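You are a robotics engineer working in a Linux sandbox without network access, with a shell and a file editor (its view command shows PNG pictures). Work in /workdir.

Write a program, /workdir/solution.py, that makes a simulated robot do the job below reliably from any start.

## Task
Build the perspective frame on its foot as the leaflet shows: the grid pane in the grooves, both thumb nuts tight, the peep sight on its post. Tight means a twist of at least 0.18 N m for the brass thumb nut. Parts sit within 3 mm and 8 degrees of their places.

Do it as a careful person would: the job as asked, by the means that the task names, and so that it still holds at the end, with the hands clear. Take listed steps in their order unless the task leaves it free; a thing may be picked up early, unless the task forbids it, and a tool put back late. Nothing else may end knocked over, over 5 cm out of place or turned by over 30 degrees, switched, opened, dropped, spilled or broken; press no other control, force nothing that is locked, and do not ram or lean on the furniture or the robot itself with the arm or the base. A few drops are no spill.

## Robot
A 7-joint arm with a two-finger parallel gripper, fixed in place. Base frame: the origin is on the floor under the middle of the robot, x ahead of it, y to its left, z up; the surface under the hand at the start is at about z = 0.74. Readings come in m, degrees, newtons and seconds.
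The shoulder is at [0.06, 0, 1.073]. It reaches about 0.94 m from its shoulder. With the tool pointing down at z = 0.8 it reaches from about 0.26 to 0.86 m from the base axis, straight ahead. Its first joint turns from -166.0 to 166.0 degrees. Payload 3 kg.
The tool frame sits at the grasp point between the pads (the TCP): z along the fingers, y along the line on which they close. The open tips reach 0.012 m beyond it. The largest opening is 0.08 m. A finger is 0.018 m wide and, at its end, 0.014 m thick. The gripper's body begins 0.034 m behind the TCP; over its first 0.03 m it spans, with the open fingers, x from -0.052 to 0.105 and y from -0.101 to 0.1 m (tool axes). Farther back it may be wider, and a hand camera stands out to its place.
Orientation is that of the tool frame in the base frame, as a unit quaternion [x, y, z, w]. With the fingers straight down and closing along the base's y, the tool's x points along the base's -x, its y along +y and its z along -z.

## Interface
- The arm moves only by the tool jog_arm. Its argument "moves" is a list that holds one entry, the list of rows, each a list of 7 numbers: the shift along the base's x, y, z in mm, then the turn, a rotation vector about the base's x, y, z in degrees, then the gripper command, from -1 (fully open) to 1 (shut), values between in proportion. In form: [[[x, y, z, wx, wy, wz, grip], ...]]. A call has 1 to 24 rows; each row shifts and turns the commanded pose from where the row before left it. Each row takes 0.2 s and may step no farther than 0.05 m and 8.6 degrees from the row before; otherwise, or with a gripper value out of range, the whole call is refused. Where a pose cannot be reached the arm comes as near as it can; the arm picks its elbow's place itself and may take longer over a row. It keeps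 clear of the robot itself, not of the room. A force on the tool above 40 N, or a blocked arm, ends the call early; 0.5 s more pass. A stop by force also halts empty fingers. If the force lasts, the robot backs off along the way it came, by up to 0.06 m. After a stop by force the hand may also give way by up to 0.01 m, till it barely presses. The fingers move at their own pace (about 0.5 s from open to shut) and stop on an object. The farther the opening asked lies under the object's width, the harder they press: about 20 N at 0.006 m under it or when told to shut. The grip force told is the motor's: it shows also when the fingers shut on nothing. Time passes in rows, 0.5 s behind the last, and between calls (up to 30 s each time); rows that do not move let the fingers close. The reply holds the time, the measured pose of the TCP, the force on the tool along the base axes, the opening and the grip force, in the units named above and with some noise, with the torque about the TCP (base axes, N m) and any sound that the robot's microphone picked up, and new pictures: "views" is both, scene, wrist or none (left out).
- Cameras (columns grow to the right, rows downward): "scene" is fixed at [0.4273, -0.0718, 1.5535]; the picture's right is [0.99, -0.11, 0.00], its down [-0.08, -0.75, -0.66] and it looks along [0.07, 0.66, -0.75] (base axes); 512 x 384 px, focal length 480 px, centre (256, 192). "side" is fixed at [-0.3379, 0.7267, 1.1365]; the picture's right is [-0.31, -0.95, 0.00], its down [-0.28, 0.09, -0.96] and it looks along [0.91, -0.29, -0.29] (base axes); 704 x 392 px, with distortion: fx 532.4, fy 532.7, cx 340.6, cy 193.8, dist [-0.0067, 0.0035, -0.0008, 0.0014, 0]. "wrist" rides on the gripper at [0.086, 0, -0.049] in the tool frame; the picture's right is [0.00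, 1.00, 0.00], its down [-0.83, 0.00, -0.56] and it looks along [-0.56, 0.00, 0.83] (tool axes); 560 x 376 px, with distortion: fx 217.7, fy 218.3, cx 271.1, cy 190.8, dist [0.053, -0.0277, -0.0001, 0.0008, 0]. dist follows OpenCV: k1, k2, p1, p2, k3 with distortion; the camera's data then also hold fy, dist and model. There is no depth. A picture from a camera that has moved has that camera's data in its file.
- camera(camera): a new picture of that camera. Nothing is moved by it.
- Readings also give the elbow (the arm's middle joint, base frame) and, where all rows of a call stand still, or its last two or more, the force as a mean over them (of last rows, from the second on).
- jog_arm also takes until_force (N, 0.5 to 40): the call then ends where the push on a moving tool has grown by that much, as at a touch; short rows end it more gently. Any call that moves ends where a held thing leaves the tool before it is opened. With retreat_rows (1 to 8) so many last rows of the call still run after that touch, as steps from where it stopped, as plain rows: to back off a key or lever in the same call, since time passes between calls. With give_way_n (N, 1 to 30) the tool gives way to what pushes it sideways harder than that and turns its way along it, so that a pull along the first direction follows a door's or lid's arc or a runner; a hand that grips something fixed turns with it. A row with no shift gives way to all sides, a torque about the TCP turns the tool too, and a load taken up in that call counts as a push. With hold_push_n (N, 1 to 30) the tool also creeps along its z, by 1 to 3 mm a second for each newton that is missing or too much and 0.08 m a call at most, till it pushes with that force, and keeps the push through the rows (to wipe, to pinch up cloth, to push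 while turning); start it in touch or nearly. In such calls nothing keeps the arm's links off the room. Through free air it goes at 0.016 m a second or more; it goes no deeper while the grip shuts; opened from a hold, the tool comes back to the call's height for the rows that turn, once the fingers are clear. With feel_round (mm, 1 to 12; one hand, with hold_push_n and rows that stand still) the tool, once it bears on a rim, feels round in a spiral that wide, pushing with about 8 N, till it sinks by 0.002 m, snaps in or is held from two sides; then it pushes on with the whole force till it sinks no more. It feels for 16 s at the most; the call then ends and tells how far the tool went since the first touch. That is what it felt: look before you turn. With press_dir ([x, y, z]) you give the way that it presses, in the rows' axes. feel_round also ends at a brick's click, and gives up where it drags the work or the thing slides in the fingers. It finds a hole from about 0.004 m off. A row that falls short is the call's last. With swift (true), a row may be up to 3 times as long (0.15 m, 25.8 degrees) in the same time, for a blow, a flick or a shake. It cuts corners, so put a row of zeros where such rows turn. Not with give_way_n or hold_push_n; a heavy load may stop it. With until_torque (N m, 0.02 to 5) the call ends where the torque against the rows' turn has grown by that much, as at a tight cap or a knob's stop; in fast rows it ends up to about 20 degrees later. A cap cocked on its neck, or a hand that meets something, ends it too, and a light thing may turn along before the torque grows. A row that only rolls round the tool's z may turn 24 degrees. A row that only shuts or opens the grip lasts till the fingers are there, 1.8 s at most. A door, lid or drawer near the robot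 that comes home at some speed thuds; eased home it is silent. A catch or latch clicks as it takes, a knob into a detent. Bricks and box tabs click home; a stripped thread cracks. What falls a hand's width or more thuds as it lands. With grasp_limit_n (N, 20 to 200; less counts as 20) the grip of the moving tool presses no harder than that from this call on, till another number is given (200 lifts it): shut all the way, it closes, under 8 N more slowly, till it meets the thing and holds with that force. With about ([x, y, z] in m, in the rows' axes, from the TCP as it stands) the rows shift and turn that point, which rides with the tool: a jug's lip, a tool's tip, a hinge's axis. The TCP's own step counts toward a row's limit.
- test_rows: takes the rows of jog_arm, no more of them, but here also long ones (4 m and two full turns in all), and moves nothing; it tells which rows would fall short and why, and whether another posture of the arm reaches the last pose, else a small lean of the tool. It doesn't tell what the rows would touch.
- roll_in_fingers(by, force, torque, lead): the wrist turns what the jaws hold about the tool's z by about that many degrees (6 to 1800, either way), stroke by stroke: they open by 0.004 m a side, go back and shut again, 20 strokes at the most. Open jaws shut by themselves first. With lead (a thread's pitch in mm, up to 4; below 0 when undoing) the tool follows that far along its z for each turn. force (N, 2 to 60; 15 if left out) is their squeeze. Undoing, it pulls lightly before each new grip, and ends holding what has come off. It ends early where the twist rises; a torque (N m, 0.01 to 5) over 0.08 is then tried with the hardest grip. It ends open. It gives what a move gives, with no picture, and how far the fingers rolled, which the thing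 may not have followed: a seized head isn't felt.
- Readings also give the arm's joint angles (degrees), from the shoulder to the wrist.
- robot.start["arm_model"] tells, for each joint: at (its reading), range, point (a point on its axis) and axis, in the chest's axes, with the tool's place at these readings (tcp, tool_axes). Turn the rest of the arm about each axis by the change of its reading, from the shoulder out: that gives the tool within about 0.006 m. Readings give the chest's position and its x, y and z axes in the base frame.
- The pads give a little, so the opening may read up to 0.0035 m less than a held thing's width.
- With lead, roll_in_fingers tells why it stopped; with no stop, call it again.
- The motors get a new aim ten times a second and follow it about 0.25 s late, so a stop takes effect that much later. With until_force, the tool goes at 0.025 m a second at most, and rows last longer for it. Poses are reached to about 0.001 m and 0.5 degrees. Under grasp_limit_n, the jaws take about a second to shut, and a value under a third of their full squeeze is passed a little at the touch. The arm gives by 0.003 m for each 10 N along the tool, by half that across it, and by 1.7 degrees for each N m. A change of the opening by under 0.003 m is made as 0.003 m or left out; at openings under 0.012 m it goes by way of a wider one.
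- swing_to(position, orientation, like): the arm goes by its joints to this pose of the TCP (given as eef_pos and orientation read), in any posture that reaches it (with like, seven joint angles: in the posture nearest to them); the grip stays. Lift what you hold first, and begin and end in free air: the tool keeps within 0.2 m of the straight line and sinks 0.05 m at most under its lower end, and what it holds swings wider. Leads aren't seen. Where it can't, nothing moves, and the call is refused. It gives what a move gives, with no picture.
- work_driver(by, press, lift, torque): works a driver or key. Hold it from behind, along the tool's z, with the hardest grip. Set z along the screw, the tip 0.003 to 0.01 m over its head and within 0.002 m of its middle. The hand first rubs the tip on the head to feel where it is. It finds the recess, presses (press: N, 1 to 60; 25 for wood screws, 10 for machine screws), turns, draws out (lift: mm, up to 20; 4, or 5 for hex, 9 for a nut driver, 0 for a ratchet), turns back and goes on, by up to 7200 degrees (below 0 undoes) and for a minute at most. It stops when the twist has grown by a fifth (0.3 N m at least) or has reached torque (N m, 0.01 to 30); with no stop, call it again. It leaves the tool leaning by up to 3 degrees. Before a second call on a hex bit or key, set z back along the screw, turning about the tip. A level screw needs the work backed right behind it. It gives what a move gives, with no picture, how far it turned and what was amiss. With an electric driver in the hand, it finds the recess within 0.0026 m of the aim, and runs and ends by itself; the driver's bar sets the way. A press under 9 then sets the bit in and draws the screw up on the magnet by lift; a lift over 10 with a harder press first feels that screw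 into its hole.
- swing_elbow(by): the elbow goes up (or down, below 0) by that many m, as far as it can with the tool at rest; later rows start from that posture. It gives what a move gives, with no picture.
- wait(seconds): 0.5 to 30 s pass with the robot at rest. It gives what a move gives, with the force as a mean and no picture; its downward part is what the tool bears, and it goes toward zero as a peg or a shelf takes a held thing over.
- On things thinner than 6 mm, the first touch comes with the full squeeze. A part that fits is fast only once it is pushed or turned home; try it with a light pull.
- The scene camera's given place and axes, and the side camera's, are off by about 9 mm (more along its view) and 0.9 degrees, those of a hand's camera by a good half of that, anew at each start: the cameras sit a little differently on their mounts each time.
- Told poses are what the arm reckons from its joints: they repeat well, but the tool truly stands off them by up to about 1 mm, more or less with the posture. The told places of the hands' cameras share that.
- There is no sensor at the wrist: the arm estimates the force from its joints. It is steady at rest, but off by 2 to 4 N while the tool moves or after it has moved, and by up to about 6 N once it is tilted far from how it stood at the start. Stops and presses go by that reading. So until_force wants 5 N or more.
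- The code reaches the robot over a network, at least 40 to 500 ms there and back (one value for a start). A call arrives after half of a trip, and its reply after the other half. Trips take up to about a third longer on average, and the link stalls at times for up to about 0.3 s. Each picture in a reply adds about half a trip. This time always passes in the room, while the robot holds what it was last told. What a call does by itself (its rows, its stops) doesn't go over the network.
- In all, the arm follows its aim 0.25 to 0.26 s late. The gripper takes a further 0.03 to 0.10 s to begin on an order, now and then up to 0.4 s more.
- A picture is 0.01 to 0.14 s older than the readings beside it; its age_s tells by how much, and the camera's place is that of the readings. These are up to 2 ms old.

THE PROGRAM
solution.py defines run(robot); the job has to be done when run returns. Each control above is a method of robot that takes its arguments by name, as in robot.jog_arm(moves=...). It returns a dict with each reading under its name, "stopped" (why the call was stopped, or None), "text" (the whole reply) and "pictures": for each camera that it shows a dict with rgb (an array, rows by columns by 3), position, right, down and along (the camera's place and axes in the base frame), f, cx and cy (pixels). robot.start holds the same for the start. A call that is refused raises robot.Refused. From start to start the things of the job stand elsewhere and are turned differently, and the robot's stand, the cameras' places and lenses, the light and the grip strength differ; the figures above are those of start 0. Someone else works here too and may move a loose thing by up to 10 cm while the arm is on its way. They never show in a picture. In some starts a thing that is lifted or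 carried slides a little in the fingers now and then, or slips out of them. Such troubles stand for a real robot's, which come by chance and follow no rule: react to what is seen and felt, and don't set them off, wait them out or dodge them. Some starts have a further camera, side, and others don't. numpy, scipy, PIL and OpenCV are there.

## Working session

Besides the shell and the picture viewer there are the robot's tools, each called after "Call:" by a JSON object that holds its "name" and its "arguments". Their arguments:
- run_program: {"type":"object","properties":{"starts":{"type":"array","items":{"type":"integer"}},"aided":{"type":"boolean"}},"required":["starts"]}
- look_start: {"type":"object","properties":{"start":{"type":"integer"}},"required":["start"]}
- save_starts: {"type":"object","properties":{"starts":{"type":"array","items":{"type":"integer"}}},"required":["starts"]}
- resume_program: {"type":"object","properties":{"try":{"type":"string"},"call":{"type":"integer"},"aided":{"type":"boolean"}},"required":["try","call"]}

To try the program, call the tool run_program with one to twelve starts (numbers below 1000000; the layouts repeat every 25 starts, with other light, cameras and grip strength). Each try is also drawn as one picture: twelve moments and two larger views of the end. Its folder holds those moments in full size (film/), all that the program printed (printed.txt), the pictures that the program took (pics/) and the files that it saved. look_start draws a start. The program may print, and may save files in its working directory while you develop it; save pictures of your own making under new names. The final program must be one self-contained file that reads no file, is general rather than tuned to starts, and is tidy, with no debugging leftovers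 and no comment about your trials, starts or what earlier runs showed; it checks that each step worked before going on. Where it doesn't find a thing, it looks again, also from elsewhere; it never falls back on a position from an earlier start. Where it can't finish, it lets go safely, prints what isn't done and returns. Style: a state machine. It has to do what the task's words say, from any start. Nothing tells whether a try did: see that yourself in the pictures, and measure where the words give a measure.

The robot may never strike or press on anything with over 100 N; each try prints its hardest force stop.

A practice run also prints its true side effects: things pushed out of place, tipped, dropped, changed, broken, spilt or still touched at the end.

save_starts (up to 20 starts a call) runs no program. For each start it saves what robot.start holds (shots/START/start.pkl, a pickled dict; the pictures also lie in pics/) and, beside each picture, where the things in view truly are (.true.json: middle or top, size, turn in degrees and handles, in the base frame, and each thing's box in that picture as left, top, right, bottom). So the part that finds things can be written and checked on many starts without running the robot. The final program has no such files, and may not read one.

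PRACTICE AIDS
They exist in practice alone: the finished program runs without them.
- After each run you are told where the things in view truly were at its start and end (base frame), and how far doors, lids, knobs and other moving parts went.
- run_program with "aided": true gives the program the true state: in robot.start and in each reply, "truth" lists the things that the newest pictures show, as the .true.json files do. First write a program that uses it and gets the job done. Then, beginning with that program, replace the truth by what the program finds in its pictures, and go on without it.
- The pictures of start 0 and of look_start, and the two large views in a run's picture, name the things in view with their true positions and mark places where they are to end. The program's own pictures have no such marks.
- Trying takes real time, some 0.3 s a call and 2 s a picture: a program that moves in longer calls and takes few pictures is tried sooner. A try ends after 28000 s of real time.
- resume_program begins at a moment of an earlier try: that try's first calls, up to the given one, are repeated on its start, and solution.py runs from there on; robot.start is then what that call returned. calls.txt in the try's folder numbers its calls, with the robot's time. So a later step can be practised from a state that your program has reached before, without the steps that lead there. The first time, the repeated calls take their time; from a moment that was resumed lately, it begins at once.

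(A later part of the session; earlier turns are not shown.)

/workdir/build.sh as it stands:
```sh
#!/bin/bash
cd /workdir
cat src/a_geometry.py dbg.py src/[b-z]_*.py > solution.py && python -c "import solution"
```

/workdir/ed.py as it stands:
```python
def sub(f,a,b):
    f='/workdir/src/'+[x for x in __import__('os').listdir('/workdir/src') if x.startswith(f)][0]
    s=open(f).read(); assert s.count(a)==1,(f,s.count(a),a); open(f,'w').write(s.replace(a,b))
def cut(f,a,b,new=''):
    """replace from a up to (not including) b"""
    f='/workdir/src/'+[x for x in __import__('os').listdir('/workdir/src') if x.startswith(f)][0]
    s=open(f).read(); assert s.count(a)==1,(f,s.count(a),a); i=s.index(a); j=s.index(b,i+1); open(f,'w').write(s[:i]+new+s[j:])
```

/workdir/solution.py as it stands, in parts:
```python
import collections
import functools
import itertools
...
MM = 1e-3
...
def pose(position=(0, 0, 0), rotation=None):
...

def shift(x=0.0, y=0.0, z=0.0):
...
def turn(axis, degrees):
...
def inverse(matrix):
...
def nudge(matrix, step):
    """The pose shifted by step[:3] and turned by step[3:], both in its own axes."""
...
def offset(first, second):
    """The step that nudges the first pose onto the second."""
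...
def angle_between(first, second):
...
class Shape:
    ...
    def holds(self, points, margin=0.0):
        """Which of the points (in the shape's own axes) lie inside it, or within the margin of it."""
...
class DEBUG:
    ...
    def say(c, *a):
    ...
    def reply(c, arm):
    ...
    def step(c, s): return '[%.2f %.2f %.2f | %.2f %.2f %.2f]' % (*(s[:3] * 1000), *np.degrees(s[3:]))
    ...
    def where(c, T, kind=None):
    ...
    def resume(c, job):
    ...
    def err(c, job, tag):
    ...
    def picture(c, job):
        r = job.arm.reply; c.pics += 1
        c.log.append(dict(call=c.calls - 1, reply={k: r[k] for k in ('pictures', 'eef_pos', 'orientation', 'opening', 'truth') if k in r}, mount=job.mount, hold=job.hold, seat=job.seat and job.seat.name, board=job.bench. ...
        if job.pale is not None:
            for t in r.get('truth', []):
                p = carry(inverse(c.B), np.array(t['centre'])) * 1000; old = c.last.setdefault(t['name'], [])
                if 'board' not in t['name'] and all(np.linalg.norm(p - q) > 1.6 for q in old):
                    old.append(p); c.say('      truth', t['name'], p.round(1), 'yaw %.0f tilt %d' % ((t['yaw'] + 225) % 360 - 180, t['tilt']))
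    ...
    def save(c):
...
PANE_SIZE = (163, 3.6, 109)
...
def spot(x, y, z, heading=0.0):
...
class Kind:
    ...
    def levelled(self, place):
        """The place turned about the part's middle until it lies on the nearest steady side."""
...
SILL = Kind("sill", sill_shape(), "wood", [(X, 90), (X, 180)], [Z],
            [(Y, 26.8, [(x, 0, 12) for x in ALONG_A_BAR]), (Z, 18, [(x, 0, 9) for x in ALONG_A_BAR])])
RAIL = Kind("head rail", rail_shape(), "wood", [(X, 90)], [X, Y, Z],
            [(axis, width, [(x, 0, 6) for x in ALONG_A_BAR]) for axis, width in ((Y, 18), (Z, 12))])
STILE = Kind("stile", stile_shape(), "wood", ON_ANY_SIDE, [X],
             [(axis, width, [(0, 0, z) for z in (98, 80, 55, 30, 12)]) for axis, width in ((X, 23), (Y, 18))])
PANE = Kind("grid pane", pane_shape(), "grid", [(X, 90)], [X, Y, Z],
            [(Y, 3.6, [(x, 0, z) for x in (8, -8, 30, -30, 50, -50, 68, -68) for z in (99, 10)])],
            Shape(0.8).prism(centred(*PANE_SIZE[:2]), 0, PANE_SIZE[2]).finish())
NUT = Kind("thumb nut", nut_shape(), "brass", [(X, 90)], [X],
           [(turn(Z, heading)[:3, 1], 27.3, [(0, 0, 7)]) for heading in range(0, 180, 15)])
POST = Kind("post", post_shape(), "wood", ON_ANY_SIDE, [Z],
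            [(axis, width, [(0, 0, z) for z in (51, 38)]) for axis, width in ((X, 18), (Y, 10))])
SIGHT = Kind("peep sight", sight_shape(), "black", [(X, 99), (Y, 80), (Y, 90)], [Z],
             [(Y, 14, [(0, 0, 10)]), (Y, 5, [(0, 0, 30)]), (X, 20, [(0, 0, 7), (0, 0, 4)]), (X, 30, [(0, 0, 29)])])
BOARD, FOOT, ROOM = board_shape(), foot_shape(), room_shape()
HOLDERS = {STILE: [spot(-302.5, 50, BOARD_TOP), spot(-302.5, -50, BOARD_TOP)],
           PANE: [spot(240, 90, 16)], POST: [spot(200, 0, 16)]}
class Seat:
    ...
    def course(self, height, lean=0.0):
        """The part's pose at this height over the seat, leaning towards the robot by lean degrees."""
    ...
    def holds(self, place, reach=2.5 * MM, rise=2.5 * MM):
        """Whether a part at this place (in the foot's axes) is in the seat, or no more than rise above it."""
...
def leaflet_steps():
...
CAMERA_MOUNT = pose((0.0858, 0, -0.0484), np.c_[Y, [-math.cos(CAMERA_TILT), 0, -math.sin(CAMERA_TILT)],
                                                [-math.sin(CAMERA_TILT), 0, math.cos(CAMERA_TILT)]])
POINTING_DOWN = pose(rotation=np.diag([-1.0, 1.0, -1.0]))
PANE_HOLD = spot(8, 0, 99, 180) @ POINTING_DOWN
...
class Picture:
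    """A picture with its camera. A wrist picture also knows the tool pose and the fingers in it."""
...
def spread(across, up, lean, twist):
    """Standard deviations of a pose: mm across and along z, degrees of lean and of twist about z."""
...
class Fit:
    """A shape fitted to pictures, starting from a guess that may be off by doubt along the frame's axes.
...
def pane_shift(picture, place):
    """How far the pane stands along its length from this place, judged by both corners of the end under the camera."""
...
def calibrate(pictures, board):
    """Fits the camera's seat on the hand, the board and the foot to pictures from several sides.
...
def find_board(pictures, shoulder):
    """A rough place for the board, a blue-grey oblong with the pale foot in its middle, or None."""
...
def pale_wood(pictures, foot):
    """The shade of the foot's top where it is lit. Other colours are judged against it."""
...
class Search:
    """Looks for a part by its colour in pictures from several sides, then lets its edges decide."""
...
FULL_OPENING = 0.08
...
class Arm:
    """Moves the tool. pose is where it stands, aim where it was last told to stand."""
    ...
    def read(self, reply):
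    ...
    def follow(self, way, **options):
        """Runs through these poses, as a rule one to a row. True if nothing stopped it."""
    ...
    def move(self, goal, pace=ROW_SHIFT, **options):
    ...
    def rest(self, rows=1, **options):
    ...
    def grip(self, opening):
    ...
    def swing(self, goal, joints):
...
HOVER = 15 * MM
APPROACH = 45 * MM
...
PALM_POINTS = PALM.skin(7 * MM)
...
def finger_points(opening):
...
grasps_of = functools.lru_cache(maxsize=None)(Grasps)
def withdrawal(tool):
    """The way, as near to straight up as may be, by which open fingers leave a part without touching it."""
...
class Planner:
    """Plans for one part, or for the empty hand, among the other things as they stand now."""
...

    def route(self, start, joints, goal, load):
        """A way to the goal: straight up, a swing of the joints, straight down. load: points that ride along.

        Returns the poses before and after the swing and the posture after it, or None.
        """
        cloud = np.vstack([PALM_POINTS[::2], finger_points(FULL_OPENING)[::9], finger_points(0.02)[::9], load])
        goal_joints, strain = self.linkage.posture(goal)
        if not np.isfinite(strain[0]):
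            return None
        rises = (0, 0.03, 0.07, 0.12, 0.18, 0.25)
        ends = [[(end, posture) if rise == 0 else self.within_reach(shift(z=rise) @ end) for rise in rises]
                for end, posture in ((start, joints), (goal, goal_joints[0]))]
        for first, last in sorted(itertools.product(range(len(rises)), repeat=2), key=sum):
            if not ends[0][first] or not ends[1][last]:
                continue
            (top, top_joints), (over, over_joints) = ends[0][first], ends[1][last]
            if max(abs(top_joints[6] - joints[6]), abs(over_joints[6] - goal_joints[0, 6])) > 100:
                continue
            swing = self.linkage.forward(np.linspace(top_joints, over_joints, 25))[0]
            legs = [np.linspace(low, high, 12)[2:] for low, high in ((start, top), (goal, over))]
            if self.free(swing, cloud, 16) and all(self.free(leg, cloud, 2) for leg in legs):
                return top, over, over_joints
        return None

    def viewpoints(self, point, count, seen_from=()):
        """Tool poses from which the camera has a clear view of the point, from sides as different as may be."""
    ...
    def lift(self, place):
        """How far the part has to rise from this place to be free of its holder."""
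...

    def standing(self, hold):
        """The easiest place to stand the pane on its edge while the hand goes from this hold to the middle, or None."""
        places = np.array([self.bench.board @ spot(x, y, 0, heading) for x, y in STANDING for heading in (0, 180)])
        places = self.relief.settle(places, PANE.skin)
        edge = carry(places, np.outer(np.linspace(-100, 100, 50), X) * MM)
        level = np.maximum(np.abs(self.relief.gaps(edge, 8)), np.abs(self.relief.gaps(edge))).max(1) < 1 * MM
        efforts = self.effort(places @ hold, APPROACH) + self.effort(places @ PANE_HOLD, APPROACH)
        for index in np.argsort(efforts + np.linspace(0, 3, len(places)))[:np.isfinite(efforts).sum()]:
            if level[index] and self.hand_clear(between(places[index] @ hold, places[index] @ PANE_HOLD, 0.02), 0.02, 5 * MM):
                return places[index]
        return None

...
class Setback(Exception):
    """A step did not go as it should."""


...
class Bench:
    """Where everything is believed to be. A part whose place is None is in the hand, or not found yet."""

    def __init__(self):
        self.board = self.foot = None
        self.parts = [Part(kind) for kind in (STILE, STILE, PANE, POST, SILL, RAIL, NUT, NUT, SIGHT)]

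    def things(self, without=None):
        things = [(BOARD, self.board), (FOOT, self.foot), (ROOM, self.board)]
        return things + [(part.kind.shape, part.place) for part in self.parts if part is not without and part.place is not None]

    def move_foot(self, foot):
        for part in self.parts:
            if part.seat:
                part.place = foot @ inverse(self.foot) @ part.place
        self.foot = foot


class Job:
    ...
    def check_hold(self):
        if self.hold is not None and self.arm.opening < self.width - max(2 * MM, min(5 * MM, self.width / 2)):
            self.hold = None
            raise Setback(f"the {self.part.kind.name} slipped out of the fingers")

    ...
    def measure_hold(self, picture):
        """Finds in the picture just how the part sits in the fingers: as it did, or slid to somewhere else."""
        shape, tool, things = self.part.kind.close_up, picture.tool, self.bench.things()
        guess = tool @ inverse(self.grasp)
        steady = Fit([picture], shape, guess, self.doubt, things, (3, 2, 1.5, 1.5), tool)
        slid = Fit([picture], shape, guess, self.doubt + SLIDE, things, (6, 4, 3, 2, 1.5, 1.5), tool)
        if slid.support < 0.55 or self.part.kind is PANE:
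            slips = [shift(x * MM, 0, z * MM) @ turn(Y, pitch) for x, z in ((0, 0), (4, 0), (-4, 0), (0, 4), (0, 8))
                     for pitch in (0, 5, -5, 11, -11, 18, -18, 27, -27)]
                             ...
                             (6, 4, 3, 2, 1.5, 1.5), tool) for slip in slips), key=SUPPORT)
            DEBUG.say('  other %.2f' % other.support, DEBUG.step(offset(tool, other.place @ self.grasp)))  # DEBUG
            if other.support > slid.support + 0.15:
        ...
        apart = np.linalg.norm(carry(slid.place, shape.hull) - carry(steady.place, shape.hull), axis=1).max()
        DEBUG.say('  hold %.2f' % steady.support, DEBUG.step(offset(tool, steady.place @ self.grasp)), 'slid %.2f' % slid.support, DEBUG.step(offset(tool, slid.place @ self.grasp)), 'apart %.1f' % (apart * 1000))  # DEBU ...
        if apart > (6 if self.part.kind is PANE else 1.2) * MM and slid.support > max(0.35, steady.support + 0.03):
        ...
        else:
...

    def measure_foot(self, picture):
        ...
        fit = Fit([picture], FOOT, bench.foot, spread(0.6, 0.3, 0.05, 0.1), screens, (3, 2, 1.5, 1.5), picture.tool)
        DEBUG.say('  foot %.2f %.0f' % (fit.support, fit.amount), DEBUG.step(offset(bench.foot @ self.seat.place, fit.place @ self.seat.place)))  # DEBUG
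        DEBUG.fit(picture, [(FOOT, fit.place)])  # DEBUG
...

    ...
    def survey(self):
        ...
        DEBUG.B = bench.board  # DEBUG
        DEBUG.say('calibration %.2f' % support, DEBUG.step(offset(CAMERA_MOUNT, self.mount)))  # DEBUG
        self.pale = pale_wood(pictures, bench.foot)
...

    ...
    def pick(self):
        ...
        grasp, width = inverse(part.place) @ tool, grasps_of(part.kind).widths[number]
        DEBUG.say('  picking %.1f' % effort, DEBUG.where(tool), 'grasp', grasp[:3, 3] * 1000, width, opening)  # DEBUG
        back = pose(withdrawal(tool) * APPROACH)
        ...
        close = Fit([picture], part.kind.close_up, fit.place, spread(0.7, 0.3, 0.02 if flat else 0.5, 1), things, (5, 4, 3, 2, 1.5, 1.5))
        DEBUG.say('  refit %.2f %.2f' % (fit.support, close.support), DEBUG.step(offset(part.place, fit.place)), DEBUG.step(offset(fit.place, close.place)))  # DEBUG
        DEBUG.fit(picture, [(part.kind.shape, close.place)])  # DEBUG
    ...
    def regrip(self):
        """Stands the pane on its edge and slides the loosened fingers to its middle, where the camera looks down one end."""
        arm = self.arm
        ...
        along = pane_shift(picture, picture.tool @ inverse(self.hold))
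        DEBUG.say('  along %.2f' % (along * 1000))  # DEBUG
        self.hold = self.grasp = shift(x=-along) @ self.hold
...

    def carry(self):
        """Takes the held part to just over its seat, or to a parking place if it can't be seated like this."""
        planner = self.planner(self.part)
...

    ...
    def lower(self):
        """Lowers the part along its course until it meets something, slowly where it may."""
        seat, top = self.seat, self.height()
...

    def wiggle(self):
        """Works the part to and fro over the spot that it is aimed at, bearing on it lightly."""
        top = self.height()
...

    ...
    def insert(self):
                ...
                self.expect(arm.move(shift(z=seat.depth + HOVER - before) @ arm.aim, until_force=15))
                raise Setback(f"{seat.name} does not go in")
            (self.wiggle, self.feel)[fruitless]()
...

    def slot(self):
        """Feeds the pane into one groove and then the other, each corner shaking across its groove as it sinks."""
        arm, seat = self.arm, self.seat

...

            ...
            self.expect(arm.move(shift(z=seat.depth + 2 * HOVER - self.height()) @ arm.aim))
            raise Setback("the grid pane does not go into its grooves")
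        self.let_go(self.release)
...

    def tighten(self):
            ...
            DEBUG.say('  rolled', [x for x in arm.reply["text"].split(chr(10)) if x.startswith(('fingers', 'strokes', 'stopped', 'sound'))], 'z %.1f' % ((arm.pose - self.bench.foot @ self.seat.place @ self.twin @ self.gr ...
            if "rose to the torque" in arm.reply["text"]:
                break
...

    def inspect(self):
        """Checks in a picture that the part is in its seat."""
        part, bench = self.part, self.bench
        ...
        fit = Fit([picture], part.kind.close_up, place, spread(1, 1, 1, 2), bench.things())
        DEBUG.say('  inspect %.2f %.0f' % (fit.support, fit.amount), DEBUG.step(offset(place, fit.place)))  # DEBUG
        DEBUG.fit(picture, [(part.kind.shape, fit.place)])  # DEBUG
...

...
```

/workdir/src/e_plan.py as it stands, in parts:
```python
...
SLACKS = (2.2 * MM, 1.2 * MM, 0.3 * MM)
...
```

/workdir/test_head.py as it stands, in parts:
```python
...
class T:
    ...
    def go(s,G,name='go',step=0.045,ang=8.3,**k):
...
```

```bash
cd /workdir && cat > src/f_job.py <<'EOF'


# --------------------------------------------------------------------------------------
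# The job, as a state machine. Each state does one thing, checks it, and names the next state
# --------------------------------------------------------------------------------------
OVERVIEW = [(-110, -70, 250, 10, 0), (-250, -110, 250, 90, 12), (-130, -40, 250, 175, 0), (0, -70, 240, 235, 18),
            (70, -40, 240, 180, 12), (280, -100, 240, 165, 0), (230, -120, 240, 90, 15), (0, -130, 240, 90, -18),
            (130, -90, 240, 10, 0)]
RINGS = [(1, 0, 0), (1.5, -70, 20), (1.25, 40, -25), (0.7, -130, 0)]
HUNCH, FOUND, SURE = 0.25, 0.48, 0.58
TIGHT = 0.25
TRIES, PICKS, FAULTS = 10, 14, 2
ENTRY = 14 * MM
SEATED = 2 * MM
HOLD_DOUBT = np.r_[np.array([0.12, 0.3, 0.2]) * MM, np.radians([0.15, 0.4, 0.1])]
SLIDE = np.r_[np.array([2, 0, 2]) * MM, np.radians([0.5, 4, 0.2])]
SUPPORT = operator.attrgetter("support")


class Setback(Exception):
    """A step did not go as it should."""


class NoWay(Setback):
    """The hand cannot get there."""


class Part:
    """place is None while the part is in the hand or not found. merit tells how well the pictures bear the place out."""

    def __init__(self, kind):
        self.kind = kind
        self.place = self.seat = None
        self.pictures, self.merit, self.confirmed = [], 0.0, False


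class Bench:
    """Where everything is believed to be."""

    def __init__(self):
        self.board = self.foot = None
        self.parts = [Part(kind) for kind in (PANE, SILL, RAIL, STILE, STILE, POST, NUT, NUT, SIGHT)]

    def things(self, without=None):
        things = [(BOARD, self.board), (FOOT, self.foot), (ROOM, self.board)]
        return things + [(part.kind.shape, part.place) for part in self.parts if part is not without and part.place is not None]

    def move_foot(self, foot):
        for part in self.parts:
            if part.seat:
                part.place = foot @ inverse(self.foot) @ part.place
        self.foot = foot


def apart(shape, first, second):
    """How far any corner of the shape moves from one place to the other."""
    return np.linalg.norm(carry(first, shape.hull) - carry(second, shape.hull), axis=1).max()


class Job:
    """hold is the tool's pose in the axes of the part that it holds, grasp the same as it was first felt or seen."""

    def __init__(self, robot):
        self.robot = robot
        self.arm = Arm(robot)
        self.bench = Bench()
        self.seats = leaflet_steps()
        self.mount, self.pale = CAMERA_MOUNT, None
        self.seat = self.part = self.origin = None
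        self.hold = self.grasp = self.width = self.doubt = None
        self.twin = self.lean = self.release = None
        self.tries = self.picks = self.faults = self.rounds = 0
        self.trouble = ""

    def run(self):
        state = self.survey
        state = DEBUG.resume(self) or state  # DEBUG
        while state:
            DEBUG.state(self, state)  # DEBUG
            try:
                state = state()
            except (Setback, self.robot.Refused) as setback:
                DEBUG.say('SETBACK', setback)  # DEBUG
                self.trouble = str(setback)
                self.tries += 1
                state = self.recover if self.tries < TRIES else self.give_up if self.tries == TRIES else self.finish

    # ---- moving ----
    def planner(self, part=None):
        planner = Planner(self.arm.linkage, self.bench, part, self.seat)
        if self.hold is not None:
            planner.slack = SLACKS[-1]
        return planner

    def check_hold(self):
        arm = self.arm
        if self.hold is None or (abs(arm.opening - self.width) < 1.5 * MM and "left the tool" not in arm.stopped):
            return
        arm.rest(3)
        self.width, self.faults = arm.opening, FAULTS
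        if arm.opening > 1.5 * MM:
            raise Setback(f"the {self.part.kind.name} turned in the fingers")
        self.hold = None
        raise Setback(f"the {self.part.kind.name} slipped out of the fingers")

    def expect(self, arrived):
        why = self.arm.stopped
        self.check_hold()
        if not arrived:
            raise Setback(f"the hand was stopped: {why}")

    def travel(self, goal, opening=None):
        """Takes the hand, and what it holds, to the goal over everything in the way. An empty hand arrives with the opening."""
        arm = self.arm
        if opening is not None and opening < arm.opening - 1 * MM:
            arm.grip(opening)
        load = np.zeros((0, 3)) if self.hold is None else carry(inverse(self.hold), self.part.kind.skin)
        way, over = offset(arm.pose, goal), None
        if np.linalg.norm(way[:3]) > 12 * MM or np.linalg.norm(way[3:]) > 0.1:
            start = arm.aim
            route = self.planner().route(start, arm.joints, goal, round(arm.opening, 3), load)
            if route is None:
                raise NoWay("there is no free way for the hand")
            top, over, joints = route
            if top is not start:
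                self.expect(arm.move(top))
            self.expect(arm.swing(over, joints))
        if over is not goal:
            self.expect(arm.move(goal) if self.hold is None else arm.move(goal, until_force=14))
        if opening is not None and opening > arm.opening + 1 * MM:
            arm.grip(opening)

    def set_down(self, tool, opening):
        """Lowers the held part until it bears on something or the tool is at this pose, and lets it go."""
        self.travel(shift(z=APPROACH) @ tool)
        for way, force in ((8 * MM, 9), (0, 6)):
            if not self.arm.move(shift(z=way) @ tool, until_force=force):
                break
        self.check_hold()
        self.let_go(opening)

    def let_go(self, opening):
        self.hold = None
        self.arm.grip(opening)
        self.expect(self.arm.move(pose(withdrawal(self.arm.pose) * APPROACH) @ self.arm.aim))

    def aim(self, height, aside=(0, 0)):
        """The tool pose that puts the held part this high over its seat."""
        return self.bench.foot @ shift(*aside) @ self.seat.course(height, self.lean) @ self.twin @ self.hold

    def height(self):
        return (self.arm.pose - self.aim(0))[2, 3]

    def lower(self):
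        """Lowers the part along its course until it meets something, slowly where it may."""
        seat, top = self.seat, self.height()
        slow = seat.depth - ENTRY
        heights = np.r_[np.arange(top, slow, -2 * MM), np.arange(min(top, slow), 6 * MM, -5 * MM),
                        np.arange(min(top, slow, 6 * MM), -4 * MM, -2 * MM)][1:]
        for stretch, force in ((heights[heights >= slow], 5), (heights[heights < slow], 8)):
            if not self.arm.follow([self.aim(height) for height in stretch], until_force=force):
                break
        self.check_hold()
        DEBUG.err(self, 'lowered')  # DEBUG

    def wiggle(self):
        """Works the part to and fro over the spot that it is aimed at, bearing on it lightly."""
        top = self.height()
        way = [self.aim(top - (0.8 + 0.1 * row) * MM, 1.7 * MM * math.sin(row * np.pi / 2) * turn(Z, 23 * row)[:2, 0])
               for row in range(23)]
        self.expect(self.arm.follow(way))
        DEBUG.err(self, 'wiggled')  # DEBUG

    def feel(self):
        self.arm.rest(3, hold_push_n=self.seat.press, feel_round=2, press_dir=[0, 0, -1])
        DEBUG.err(self, 'felt')  # DEBUG

    # ---- looking ----
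    def look(self):
        self.arm.rest(views="wrist")
        picture = Picture(self.arm.reply["pictures"]["wrist"], self.arm, self.mount)
        DEBUG.picture(self)  # DEBUG
        self.check_hold()
        return picture

    def look_from(self, tools):
        pictures = []
        for tool in tools:
            with contextlib.suppress(NoWay):
                self.travel(tool, FULL_OPENING)
                pictures.append(self.look())
        if len(pictures) < 2:
            raise Setback("the camera cannot get a good view")
        return pictures

    def overview(self, rise):
        """Pictures of the whole bench; from other places each time that it has been looked over in vain."""
        wider, back, twist = RINGS[self.rounds % len(RINGS)]
        self.rounds += 1
        planner = self.planner()
        views = [self.bench.board @ spot(x * wider, y + back, z + rise, heading + twist) @ turn(Y, pitch) @ POINTING_DOWN
                 for x, y, z, heading, pitch in OVERVIEW]
        return self.look_from([view[0] for view in map(planner.within_reach, views) if view])

    def recognise(self, part, pictures):
        """Whether the pictures show the part where it was, in a free holder or on its course into the seat."""
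        bench, kind, seat = self.bench, part.kind, self.seat
        things = bench.things(part)
        taken = np.array([place[:3, 3] for _, place in things])
        guesses = [bench.board @ holder for holder in HOLDERS.get(kind, ())]
        guesses = [guess for guess in guesses if np.linalg.norm(taken - guess[:3, 3], axis=1).min() > 0.02]
        if part.place is not None:
            guesses.append(part.place)
        if part is self.part:
            guesses += [bench.foot @ seat.course(height) for height in np.arange(0, seat.depth, 4 * MM)]
        fits = [Fit(pictures, kind.shape, guess, spread(1.5, 1, 1.5, 3), things) for guess in guesses]
        best = max(fits, key=SUPPORT, default=None)
        DEBUG.say('  guess', kind.name, best and ('%.2f' % best.support, DEBUG.where(best.place, kind)))  # DEBUG
        part.pictures, part.merit = pictures, best.support if best else 0.0
        part.place = best.place if part.merit > SURE else None
        return part.place is not None

    def search(self, part, pictures, bar):
        """Whether the pictures show the part anywhere, with at least this merit."""
        fit = Search(pictures, part.kind, self.pale, self.bench.things(part), self.bench.board).best() if part.kind is not PANE else None
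        DEBUG.say('  search', part.kind.name, fit and ('%.2f' % fit.merit, DEBUG.where(fit.place, part.kind)))  # DEBUG
        if fit and fit.merit > bar:
            part.place, part.merit = fit.place, fit.merit
        return part.place is not None

    def locate(self, pictures):
        """Finds all loose parts anew: first those that are where they are expected, then the others, longest first."""
        loose = sorted((part for part in self.bench.parts if not part.seat), key=lambda part: part is self.part)
        missing = [part for part in loose if not self.recognise(part, pictures)]
        for part in self.bench.parts:
            part.confirmed = False
            if part in missing:
                self.search(part, pictures, HUNCH if part is self.part else FOUND)

    def measure_hold(self, picture):
        """Finds in the picture just how the part sits in the fingers. False if it has slid."""
        kind, tool, things = self.part.kind, picture.tool, self.bench.things()

        def fitted(slip):
            return Fit([picture], kind.shape, tool @ slip @ inverse(self.grasp), self.doubt + SLIDE, things, (6, 4, 3, 2, 1.5, 1.5), tool)

        steady = slid = Fit([picture], kind.close_up, tool @ inverse(self.grasp), self.doubt, things, (3, 2, 1.5, 1.5), tool)
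        if kind is not PANE:
            slid = fitted(np.eye(4))
            if slid.support < 0.55:
                other = max((fitted(shift(x * MM, 0, z * MM) @ turn(Y, pitch)) for x, z in ((0, 0), (4, 0), (-4, 0), (0, 4), (0, 8))
                             for pitch in (0, 5, -5, 11, -11, 18, -18, 27, -27)), key=SUPPORT)
                DEBUG.say('  other %.2f' % other.support, DEBUG.step(offset(tool, other.place @ self.grasp)))  # DEBUG
                slid = other if other.support > slid.support + 0.15 else slid
        moved = apart(kind.shape, slid.place, steady.place) > 1.2 * MM and slid.support > max(0.35, steady.support + 0.03)
        DEBUG.say('  hold %.2f' % steady.support, DEBUG.step(offset(tool, steady.place @ self.grasp)), 'slid %.2f' % slid.support, DEBUG.step(offset(tool, slid.place @ self.grasp)), 'SLID' * moved)  # DEBUG
        self.hold = inverse((slid if moved else steady).place) @ tool
        DEBUG.fit(picture, [(kind.shape, tool @ inverse(self.hold))])  # DEBUG
        if moved:
            self.grasp = self.hold
        elif steady.support < 0.3 and kind is not PANE:
            self.faults = FAULTS
        return not moved and self.faults < FAULTS

    def measure_foot(self, picture):
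        bench = self.bench
        screens = [thing for thing in bench.things() if thing[0] is not FOOT]
        if self.hold is not None:
            screens.append((self.part.kind.shape, picture.tool @ inverse(self.hold)))
        fit = Fit([picture], FOOT, bench.foot, spread(0.6, 0.3, 0.05, 0.1), screens, (3, 2, 1.5, 1.5), picture.tool)
        DEBUG.say('  foot %.2f %.0f' % (fit.support, fit.amount), DEBUG.step(offset(bench.foot @ self.seat.place, fit.place @ self.seat.place)))  # DEBUG
        DEBUG.fit(picture, [(FOOT, fit.place)])  # DEBUG
        if fit.support > 0.5:
            bench.move_foot(fit.place)

    # ---- states ----
    def survey(self):
        """Finds the board from afar, then the foot and the parts from above."""
        arm, bench = self.arm, self.bench
        rough = find_board([Picture(self.robot.start["pictures"]["scene"])], arm.linkage.shoulder)
        bench.board = bench.foot = rough
        pictures = self.overview(0)
        self.mount, bench.board, bench.foot, support = calibrate(pictures, find_board(pictures, arm.linkage.shoulder))
        DEBUG.B = bench.board  # DEBUG
        DEBUG.say('calibration %.2f' % support, DEBUG.step(offset(CAMERA_MOUNT, self.mount)))  # DEBUG
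        self.pale = pale_wood(pictures, bench.foot)
        self.locate(pictures)
        self.rounds = 0
        return self.choose

    def review(self):
        """Looks the bench over again, since a part that fell or was moved may have disturbed others."""
        pictures = self.overview(50)
        for part in self.bench.parts:
            if part.kind is POST:
                part.seat = None
        self.locate(pictures)
        if self.part.place is None:
            raise Setback(f"the {self.part.kind.name} is nowhere to be seen")
        self.part.merit = 0.0
        return self.choose

    def choose(self):
        """Takes up the first step of the leaflet that is not done, with the part that is nearest to it."""
        bench = self.bench
        seat = next((seat for seat in self.seats if seat not in [part.seat for part in bench.parts]), None)
        if seat is None:
            return self.finish
        if self.seat is None or self.seats.index(seat) > self.seats.index(self.seat):
            self.tries = self.picks = self.rounds = 0
        if seat is not self.seat:
            target = (bench.foot @ seat.place)[:3, 3]
            self.seat, self.part = seat, min((part for part in bench.parts if part.kind is seat.kind and not part.seat),
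                                             key=lambda part: np.inf if part.place is None else np.linalg.norm(part.place[:3, 3] - target))
        part = self.part
        if part.place is None:
            return self.review
        if part.merit < SURE:
            return self.find
        if part.kind is not NUT and seat.holds(inverse(bench.foot) @ part.place):
            part.seat = seat
            return self.choose
        return self.pick

    def find(self):
        """Looks for the part from close by where it is believed to be."""
        part, before = self.part, self.part.place
        pictures = self.look_from(self.planner().viewpoints(carry(before, part.kind.shape.middle), 3))
        if not self.recognise(part, pictures) and not self.search(part, pictures, FOUND):
            return self.review
        part.merit, part.confirmed, self.rounds = 1.0, True, 0
        return self.choose

    def pick(self):
        """Grasps the part. One that is already on its way into the seat is not lifted."""
        arm, bench, part, seat = self.arm, self.bench, self.part, self.seat
        kind, planner = part.kind, self.planner(part)
        self.picks += 1
        if self.picks > PICKS:
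            raise Setback(f"{seat.name} does not go into place")
        on_course = seat.holds(inverse(bench.foot) @ part.place, 4 * MM, seat.depth - 0.5 * MM)
        picking = planner.picking(part.place, not on_course and kind is not PANE)
        if picking is None:
            part.merit = 0.0
            raise Setback(f"there is no way to grasp the {kind.name}")
        effort, number, tool, opening = picking
        grasp, square, width = inverse(part.place) @ tool, grasps_of(kind).poses[number], grasps_of(kind).widths[number]
        DEBUG.say('  picking %.1f' % effort, DEBUG.where(tool), 'grasp', grasp[:3, 3] * 1000, width, opening, 'on course' * bool(on_course))  # DEBUG
        back = pose(withdrawal(tool) * APPROACH)
        self.travel(back @ tool, opening)
        if not self.refit(self.look()):
            return self.find
        tool = part.place @ grasp
        self.expect(arm.move(pose(withdrawal(tool) * 25 * MM) @ tool))
        self.expect(arm.move(tool, until_force=10))
        arm.grip(0)
        DEBUG.say('  opening %.1f' % (arm.opening * 1000))  # DEBUG
        if abs(arm.opening - width) > 4 * MM or arm.opening < 1.5 * MM:
            self.let_go(opening)
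            raise Setback(f"the fingers missed the {kind.name}")
        self.hold = self.grasp = nudge(square, offset(tool, arm.pose) * [1, 0, 1, 0, 1, 0])
        self.doubt = HOLD_DOUBT + [0, 0, 0, abs(offset(square, grasp)[3]), 0, 0]
        self.width, self.faults, self.release = arm.opening, 0, opening
        self.origin, part.place, part.confirmed = part.place, None, False
        if on_course:
            self.twin = min(kind.twins, key=lambda twin: apart(kind.shape, bench.foot @ seat.place @ twin, self.origin))
            self.lean = 0.0
            return self.tighten if kind is NUT else self.press
        self.expect(arm.move(shift(z=max(APPROACH, planner.lift(self.origin))) @ arm.aim, until_force=20))
        return self.examine

    def refit(self, picture):
        """Brings the part's place up to date with a picture from just above it. False if it seems to be gone."""
        part, kind, things = self.part, self.part.kind, self.bench.things(self.part)
        flat = angle_between(kind.levelled(part.place)[:3, 2], part.place[:3, 2]) < 1.5
        guess = kind.levelled(part.place) if flat else part.place
        fit = Fit([picture] + part.pictures, kind.shape, guess, spread(1, 0.5, 0.02 if flat else 1, 2), things, (3, 2, 1.5, 1.5))
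        close = Fit([picture], kind.close_up, fit.place, spread(0.7, 0.3, 0.02 if flat else 0.5, 1), things, (5, 4, 3, 2, 1.5, 1.5))
        DEBUG.say('  refit %.2f %.2f' % (fit.support, close.support), DEBUG.step(offset(part.place, fit.place)), DEBUG.step(offset(fit.place, close.place)))  # DEBUG
        DEBUG.fit(picture, [(kind.shape, close.place)])  # DEBUG
        part.place = close.place if close.support > 0.5 else fit.place
        return close.support > 0.35 or part.confirmed

    def examine(self):
        """Sees how the part is held. If that is unclear, or has done no good, the part is to be grasped anew."""
        if self.part.kind is PANE:
            self.hold = self.grasp = min((twin @ self.grasp for twin in PANE.twins), key=lambda hold: np.abs(hold - PANE_HOLD).sum())
            return self.regrip if self.faults else self.carry
        self.measure_hold(self.look())
        return self.park if self.faults >= FAULTS else self.carry

    def carry(self):
        """Takes the held part to just over its seat, or to a parking place if it can't be seated like this."""
        seating = self.planner(self.part).seating(self.hold, self.width, self.arm.joints)
        if seating is None:
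            return self.regrip if self.part.kind is PANE else self.park
        self.twin, self.lean, self.release = seating
        DEBUG.say('  seating', self.lean, self.release, DEBUG.where(self.aim(0)))  # DEBUG
        self.travel(self.aim(self.seat.depth + HOVER))
        picture = self.look()
        steady = self.measure_hold(picture)
        self.measure_foot(picture)
        if not steady:
            self.tries += 1 if self.tries < TRIES - 1 else 0
            return self.park if self.faults >= FAULTS else self.carry
        return self.slot if self.part.kind is PANE else self.insert

    def park(self):
        """Sets the part down where it can be grasped in a better way."""
        parking = self.planner(self.part).parking(self.hold, self.width)
        _, place, tool, opening = parking or (0, self.origin, self.origin @ self.hold, self.width + 7 * MM)
        DEBUG.say('  parking', parking is not None, DEBUG.where(tool), DEBUG.where(place, self.part.kind))  # DEBUG
        self.set_down(tool, opening)
        self.part.place = place
        return self.find

    def regrip(self):
        """Stands the pane on its edge and slides the loosened fingers to its middle, where the camera looks down one end."""
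        arm = self.arm
        place = self.planner(self.part).standing(self.hold)
        if place is None:
            raise Setback("there is no place to stand the grid pane")
        DEBUG.say('  standing', DEBUG.where(place), DEBUG.where(place @ self.hold))  # DEBUG
        self.travel(shift(z=30 * MM) @ place @ self.hold)
        if arm.move(shift(z=10 * MM) @ place @ self.hold, until_force=9):
            arm.move(shift(z=-4 * MM) @ place @ self.hold, 2 * MM, until_force=6)
        self.check_hold()
        arm.grip(13 * MM)
        arrived = arm.move(place @ PANE_HOLD, 12 * MM)
        arm.grip(0)
        self.hold = nudge(PANE_HOLD, offset(place @ PANE_HOLD, arm.pose) * [1, 0, 1, 0, 1, 0])
        self.width, self.doubt, self.faults = PANE_SIZE[1] * MM, HOLD_DOUBT * [1, 1, 1, 1, 0.1, 1], 0
        self.expect(arrived)
        picture = self.look()
        along = pane_shift(picture, picture.tool @ inverse(self.hold))
        DEBUG.say('  along %.2f' % (along * 1000))  # DEBUG
        self.hold = self.grasp = shift(x=-along) @ self.hold
        DEBUG.fit(picture, [(PANE.shape, picture.tool @ inverse(self.hold))])  # DEBUG
        self.expect(arm.move(shift(z=30 * MM) @ arm.aim))
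        return self.carry

    def insert(self):
        self.expect(self.arm.move(self.aim(self.seat.depth + 5 * MM), until_force=10))
        DEBUG.err(self, 'over')  # DEBUG
        return self.tighten if self.part.kind is NUT else self.press

    def press(self):
        """Works the part down its course until it is home."""
        seat = self.seat
        self.lower()
        fruitless = 0
        while self.height() > SEATED:
            before = self.height()
            if fruitless == 2:
                self.faults += 1
                raise Setback(f"{seat.name} does not go in")
            (self.wiggle, self.feel)[fruitless]()
            self.lower()
            fruitless = fruitless + 1 if self.height() > before - 4 * MM else 0
        self.let_go(self.release)
        return self.inspect

    def slot(self):
        """Feeds the pane into one groove and then the other, each corner shaking across its groove as it sinks."""
        arm, seat = self.arm, self.seat
        end = math.copysign(1, self.hold[0, 3] + 20 * MM)

        def tipped(height, inward, raised, aside=0.0, askew=0.0):
            corner = spot(end * PANE_SIZE[0] / 2, 0, 0, 90 - end * 90)
            tip = corner @ spot(-inward, aside, 0, askew) @ turn(Y, raised) @ inverse(corner)
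            return self.aim(seat.depth + height * MM) @ inverse(self.hold) @ tip @ self.hold

        arm.rest(views="scene"); DEBUG.picture(self)  # DEBUG
        self.faults += 1
        parts = np.linspace(0, 1, 24)
        shake = np.sin(parts * 8 * np.pi)
        self.expect(arm.move(tipped(4, 3, 2.5)))
        DEBUG.err(self, 'over')  # DEBUG
        self.expect(arm.follow([tipped(1.5 - 5.5 * part, 3, 2.5, 1.6 * side) for part, side in zip(parts, shake)]))
        DEBUG.err(self, 'first')  # DEBUG
        self.expect(arm.move(tipped(-4, -1.2, 2.5), 1.5 * MM))
        DEBUG.err(self, 'pushed')  # DEBUG
        self.expect(arm.follow([tipped(-4, -1.2, 2 - 2 * part, 0, 0.8 * side) for part, side in zip(parts, shake)]))
        DEBUG.err(self, 'second')  # DEBUG
        arm.move(self.aim(seat.depth - 14 * MM), 3 * MM, until_force=6)
        self.check_hold()
        arm.rest(views="both"); DEBUG.picture(self)  # DEBUG
        DEBUG.err(self, 'entered')  # DEBUG
        if self.height() < seat.depth - 10 * MM:
            self.lower()
        if self.height() > 8 * MM:
            raise Setback("the grid pane does not go into its grooves")
        self.let_go(self.release)
        return self.inspect

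    def tighten(self):
        """Sets the nut on its rod and turns it until it bears on the rail and the twist has risen."""
        arm = self.arm
        self.lower()
        seated = self.aim(0)
        self.hold, tight = None, False
        for _ in range(5):
            arm.read(self.robot.roll_in_fingers(by=1800, force=15, torque=TIGHT, lead=1))
            height = (arm.pose - seated)[2, 3]
            DEBUG.say('  rolled', [x for x in arm.reply["text"].split(chr(10)) if x.startswith(('fingers', 'strokes', 'stopped', 'sound'))], 'z %.1f' % (height * 1000))  # DEBUG
            tight = "rose to the torque" in arm.stopped
            if arm.stopped or height < -6 * MM:
                break
        self.let_go(self.release)
        if not tight:
            raise Setback(f"{self.seat.name} does not get tight")
        return self.inspect

    def inspect(self):
        """Checks in a picture that the part is in its seat."""
        part, bench = self.part, self.bench
        picture = self.look()
        self.measure_foot(picture)
        place = bench.foot @ self.seat.place @ self.twin
        fit = Fit([picture], part.kind.close_up, place, spread(1, 1, 1, 10 if part.kind is NUT else 2), bench.things())
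        DEBUG.say('  inspect %.2f %.0f' % (fit.support, fit.amount), DEBUG.step(offset(place, fit.place)))  # DEBUG
        DEBUG.fit(picture, [(part.kind.shape, fit.place)])  # DEBUG
        part.place = fit.place
        if fit.support < 0.45 or not self.seat.holds(inverse(bench.foot) @ fit.place):
            return self.find
        part.seat = self.seat
        return self.choose

    def recover(self):
        """Backs the hand off. A part that is well into its seat is let go there, not drawn out again."""
        arm = self.arm
        if self.hold is not None and self.lean is not None and self.part.kind is not PANE:
            place = arm.pose @ inverse(self.hold)
            if self.seat.holds(inverse(self.bench.foot) @ place, 4 * MM, self.seat.depth - ENTRY):
                self.let_go(self.release)
                self.part.place = place
                return self.find
        rise = 30 * MM
        if self.hold is not None:
            rise = max(rise, self.planner(self.part).lift(arm.pose @ inverse(self.hold)))
        arm.move(shift(z=rise) @ arm.pose, until_force=15)
        self.check_hold()
        return self.examine if self.hold is not None else self.review if self.part else self.survey

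    def give_up(self):
        """Sets down what the hand still holds."""
        if self.hold is not None:
            self.park()
        return self.finish

    def finish(self):
        """Clears the hand away, and tells what is left undone."""
        if self.hold is not None:
            self.arm.move(shift(z=-0.3) @ self.arm.pose, until_force=8)
            self.arm.grip(self.width + 12 * MM)
        self.arm.move(shift(z=80 * MM) @ self.arm.pose, until_force=15)
        undone = [seat.name for seat in self.seats if seat not in [part.seat for part in self.bench.parts]]
        print(f"Stopped because {self.trouble}. Not done: {', '.join(undone)}." if undone else "The frame is built.")
        return None


def run(robot):
    job = Job(robot)
    try:  # DEBUG
        job.run()  # DEBUG
    finally:  # DEBUG
        DEBUG.save()  # DEBUG
EOF
python - <<'EOF'
from ed import *
sub('a','import collections\n','import contextlib\n')
sub('e','def route(self, start, joints, goal, load):','def route(self, start, joints, goal, opening, load):')
sub('e','cloud = np.vstack([PALM_POINTS[::2], finger_points(FULL_OPENING)[::9], finger_points(0.02)[::9], load])','cloud = np.vstack([PALM_POINTS[::2], finger_points(opening)[::7], load])')
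EOF
./build.sh && grep -n "route(" *.py | grep -v solution.py | head; cat > ov.py <<'EOF'
import sys,glob,re
for d in sorted(glob.glob('/workdir/runs/%s_*'%sys.argv[1]),key=lambda s:int(s.split('start')[1])):
    try: L=open(d+'/debug.txt').read().split('\n')
    except Exception: print(d,'no debug'); continue
    n=int(d.split('start')[1]); seq='';last=None
    ab=dict(survey='S',review='R',choose='',find='f',pick='p',examine='',carry='c',park='k',regrip='g',insert='',press='i',slot='s',tighten='t',inspect='',recover='!',give_up='G',finish='F')
    sets=[];t=''
    for l in L:
        if l.startswith('== '):
            w=l.split(); seat=' '.join(w[3:-2])
            if seat!=last and seat: seq+=' '+''.join(x[0] for x in seat.split()[:-1])+seat.split()[-1][:4]+':'; last=seat
            seq+=ab.get(w[1],'<%s>'%w[1]); call=w[-1]
        elif l.startswith('SETBACK'): sets.append('%s %s'%(call,l[8:60].replace('the ','')))
        elif l.endswith('SLID'): seq+='~'
        elif l.startswith('   .'): t=l.split()[1]
    print('%d(L%d) %s %s'%(n,n%25,t,seq))
    if sets: print('     ',' | '.join(sets)[:420])
EOF
```

```text
(no output)
```

```bash
cd /workdir && python - <<'EOF'
from ed import *
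sub('f','TRIES, PICKS, FAULTS = 10, 14, 2','TRIES, PICKS, FAULTS = 10, 14, 4')
sub('f','''            self.tries += 1 if self.tries < TRIES - 1 else 0
''','')
sub('f','''            self.grasp = self.hold
''','''            self.grasp, self.faults = self.hold, self.faults + 1
''')
sub('f','''                self.faults += 1
                raise''','''                self.faults += FAULTS // 2
                raise''')
EOF
./build.sh
```

```text
(no output)
```

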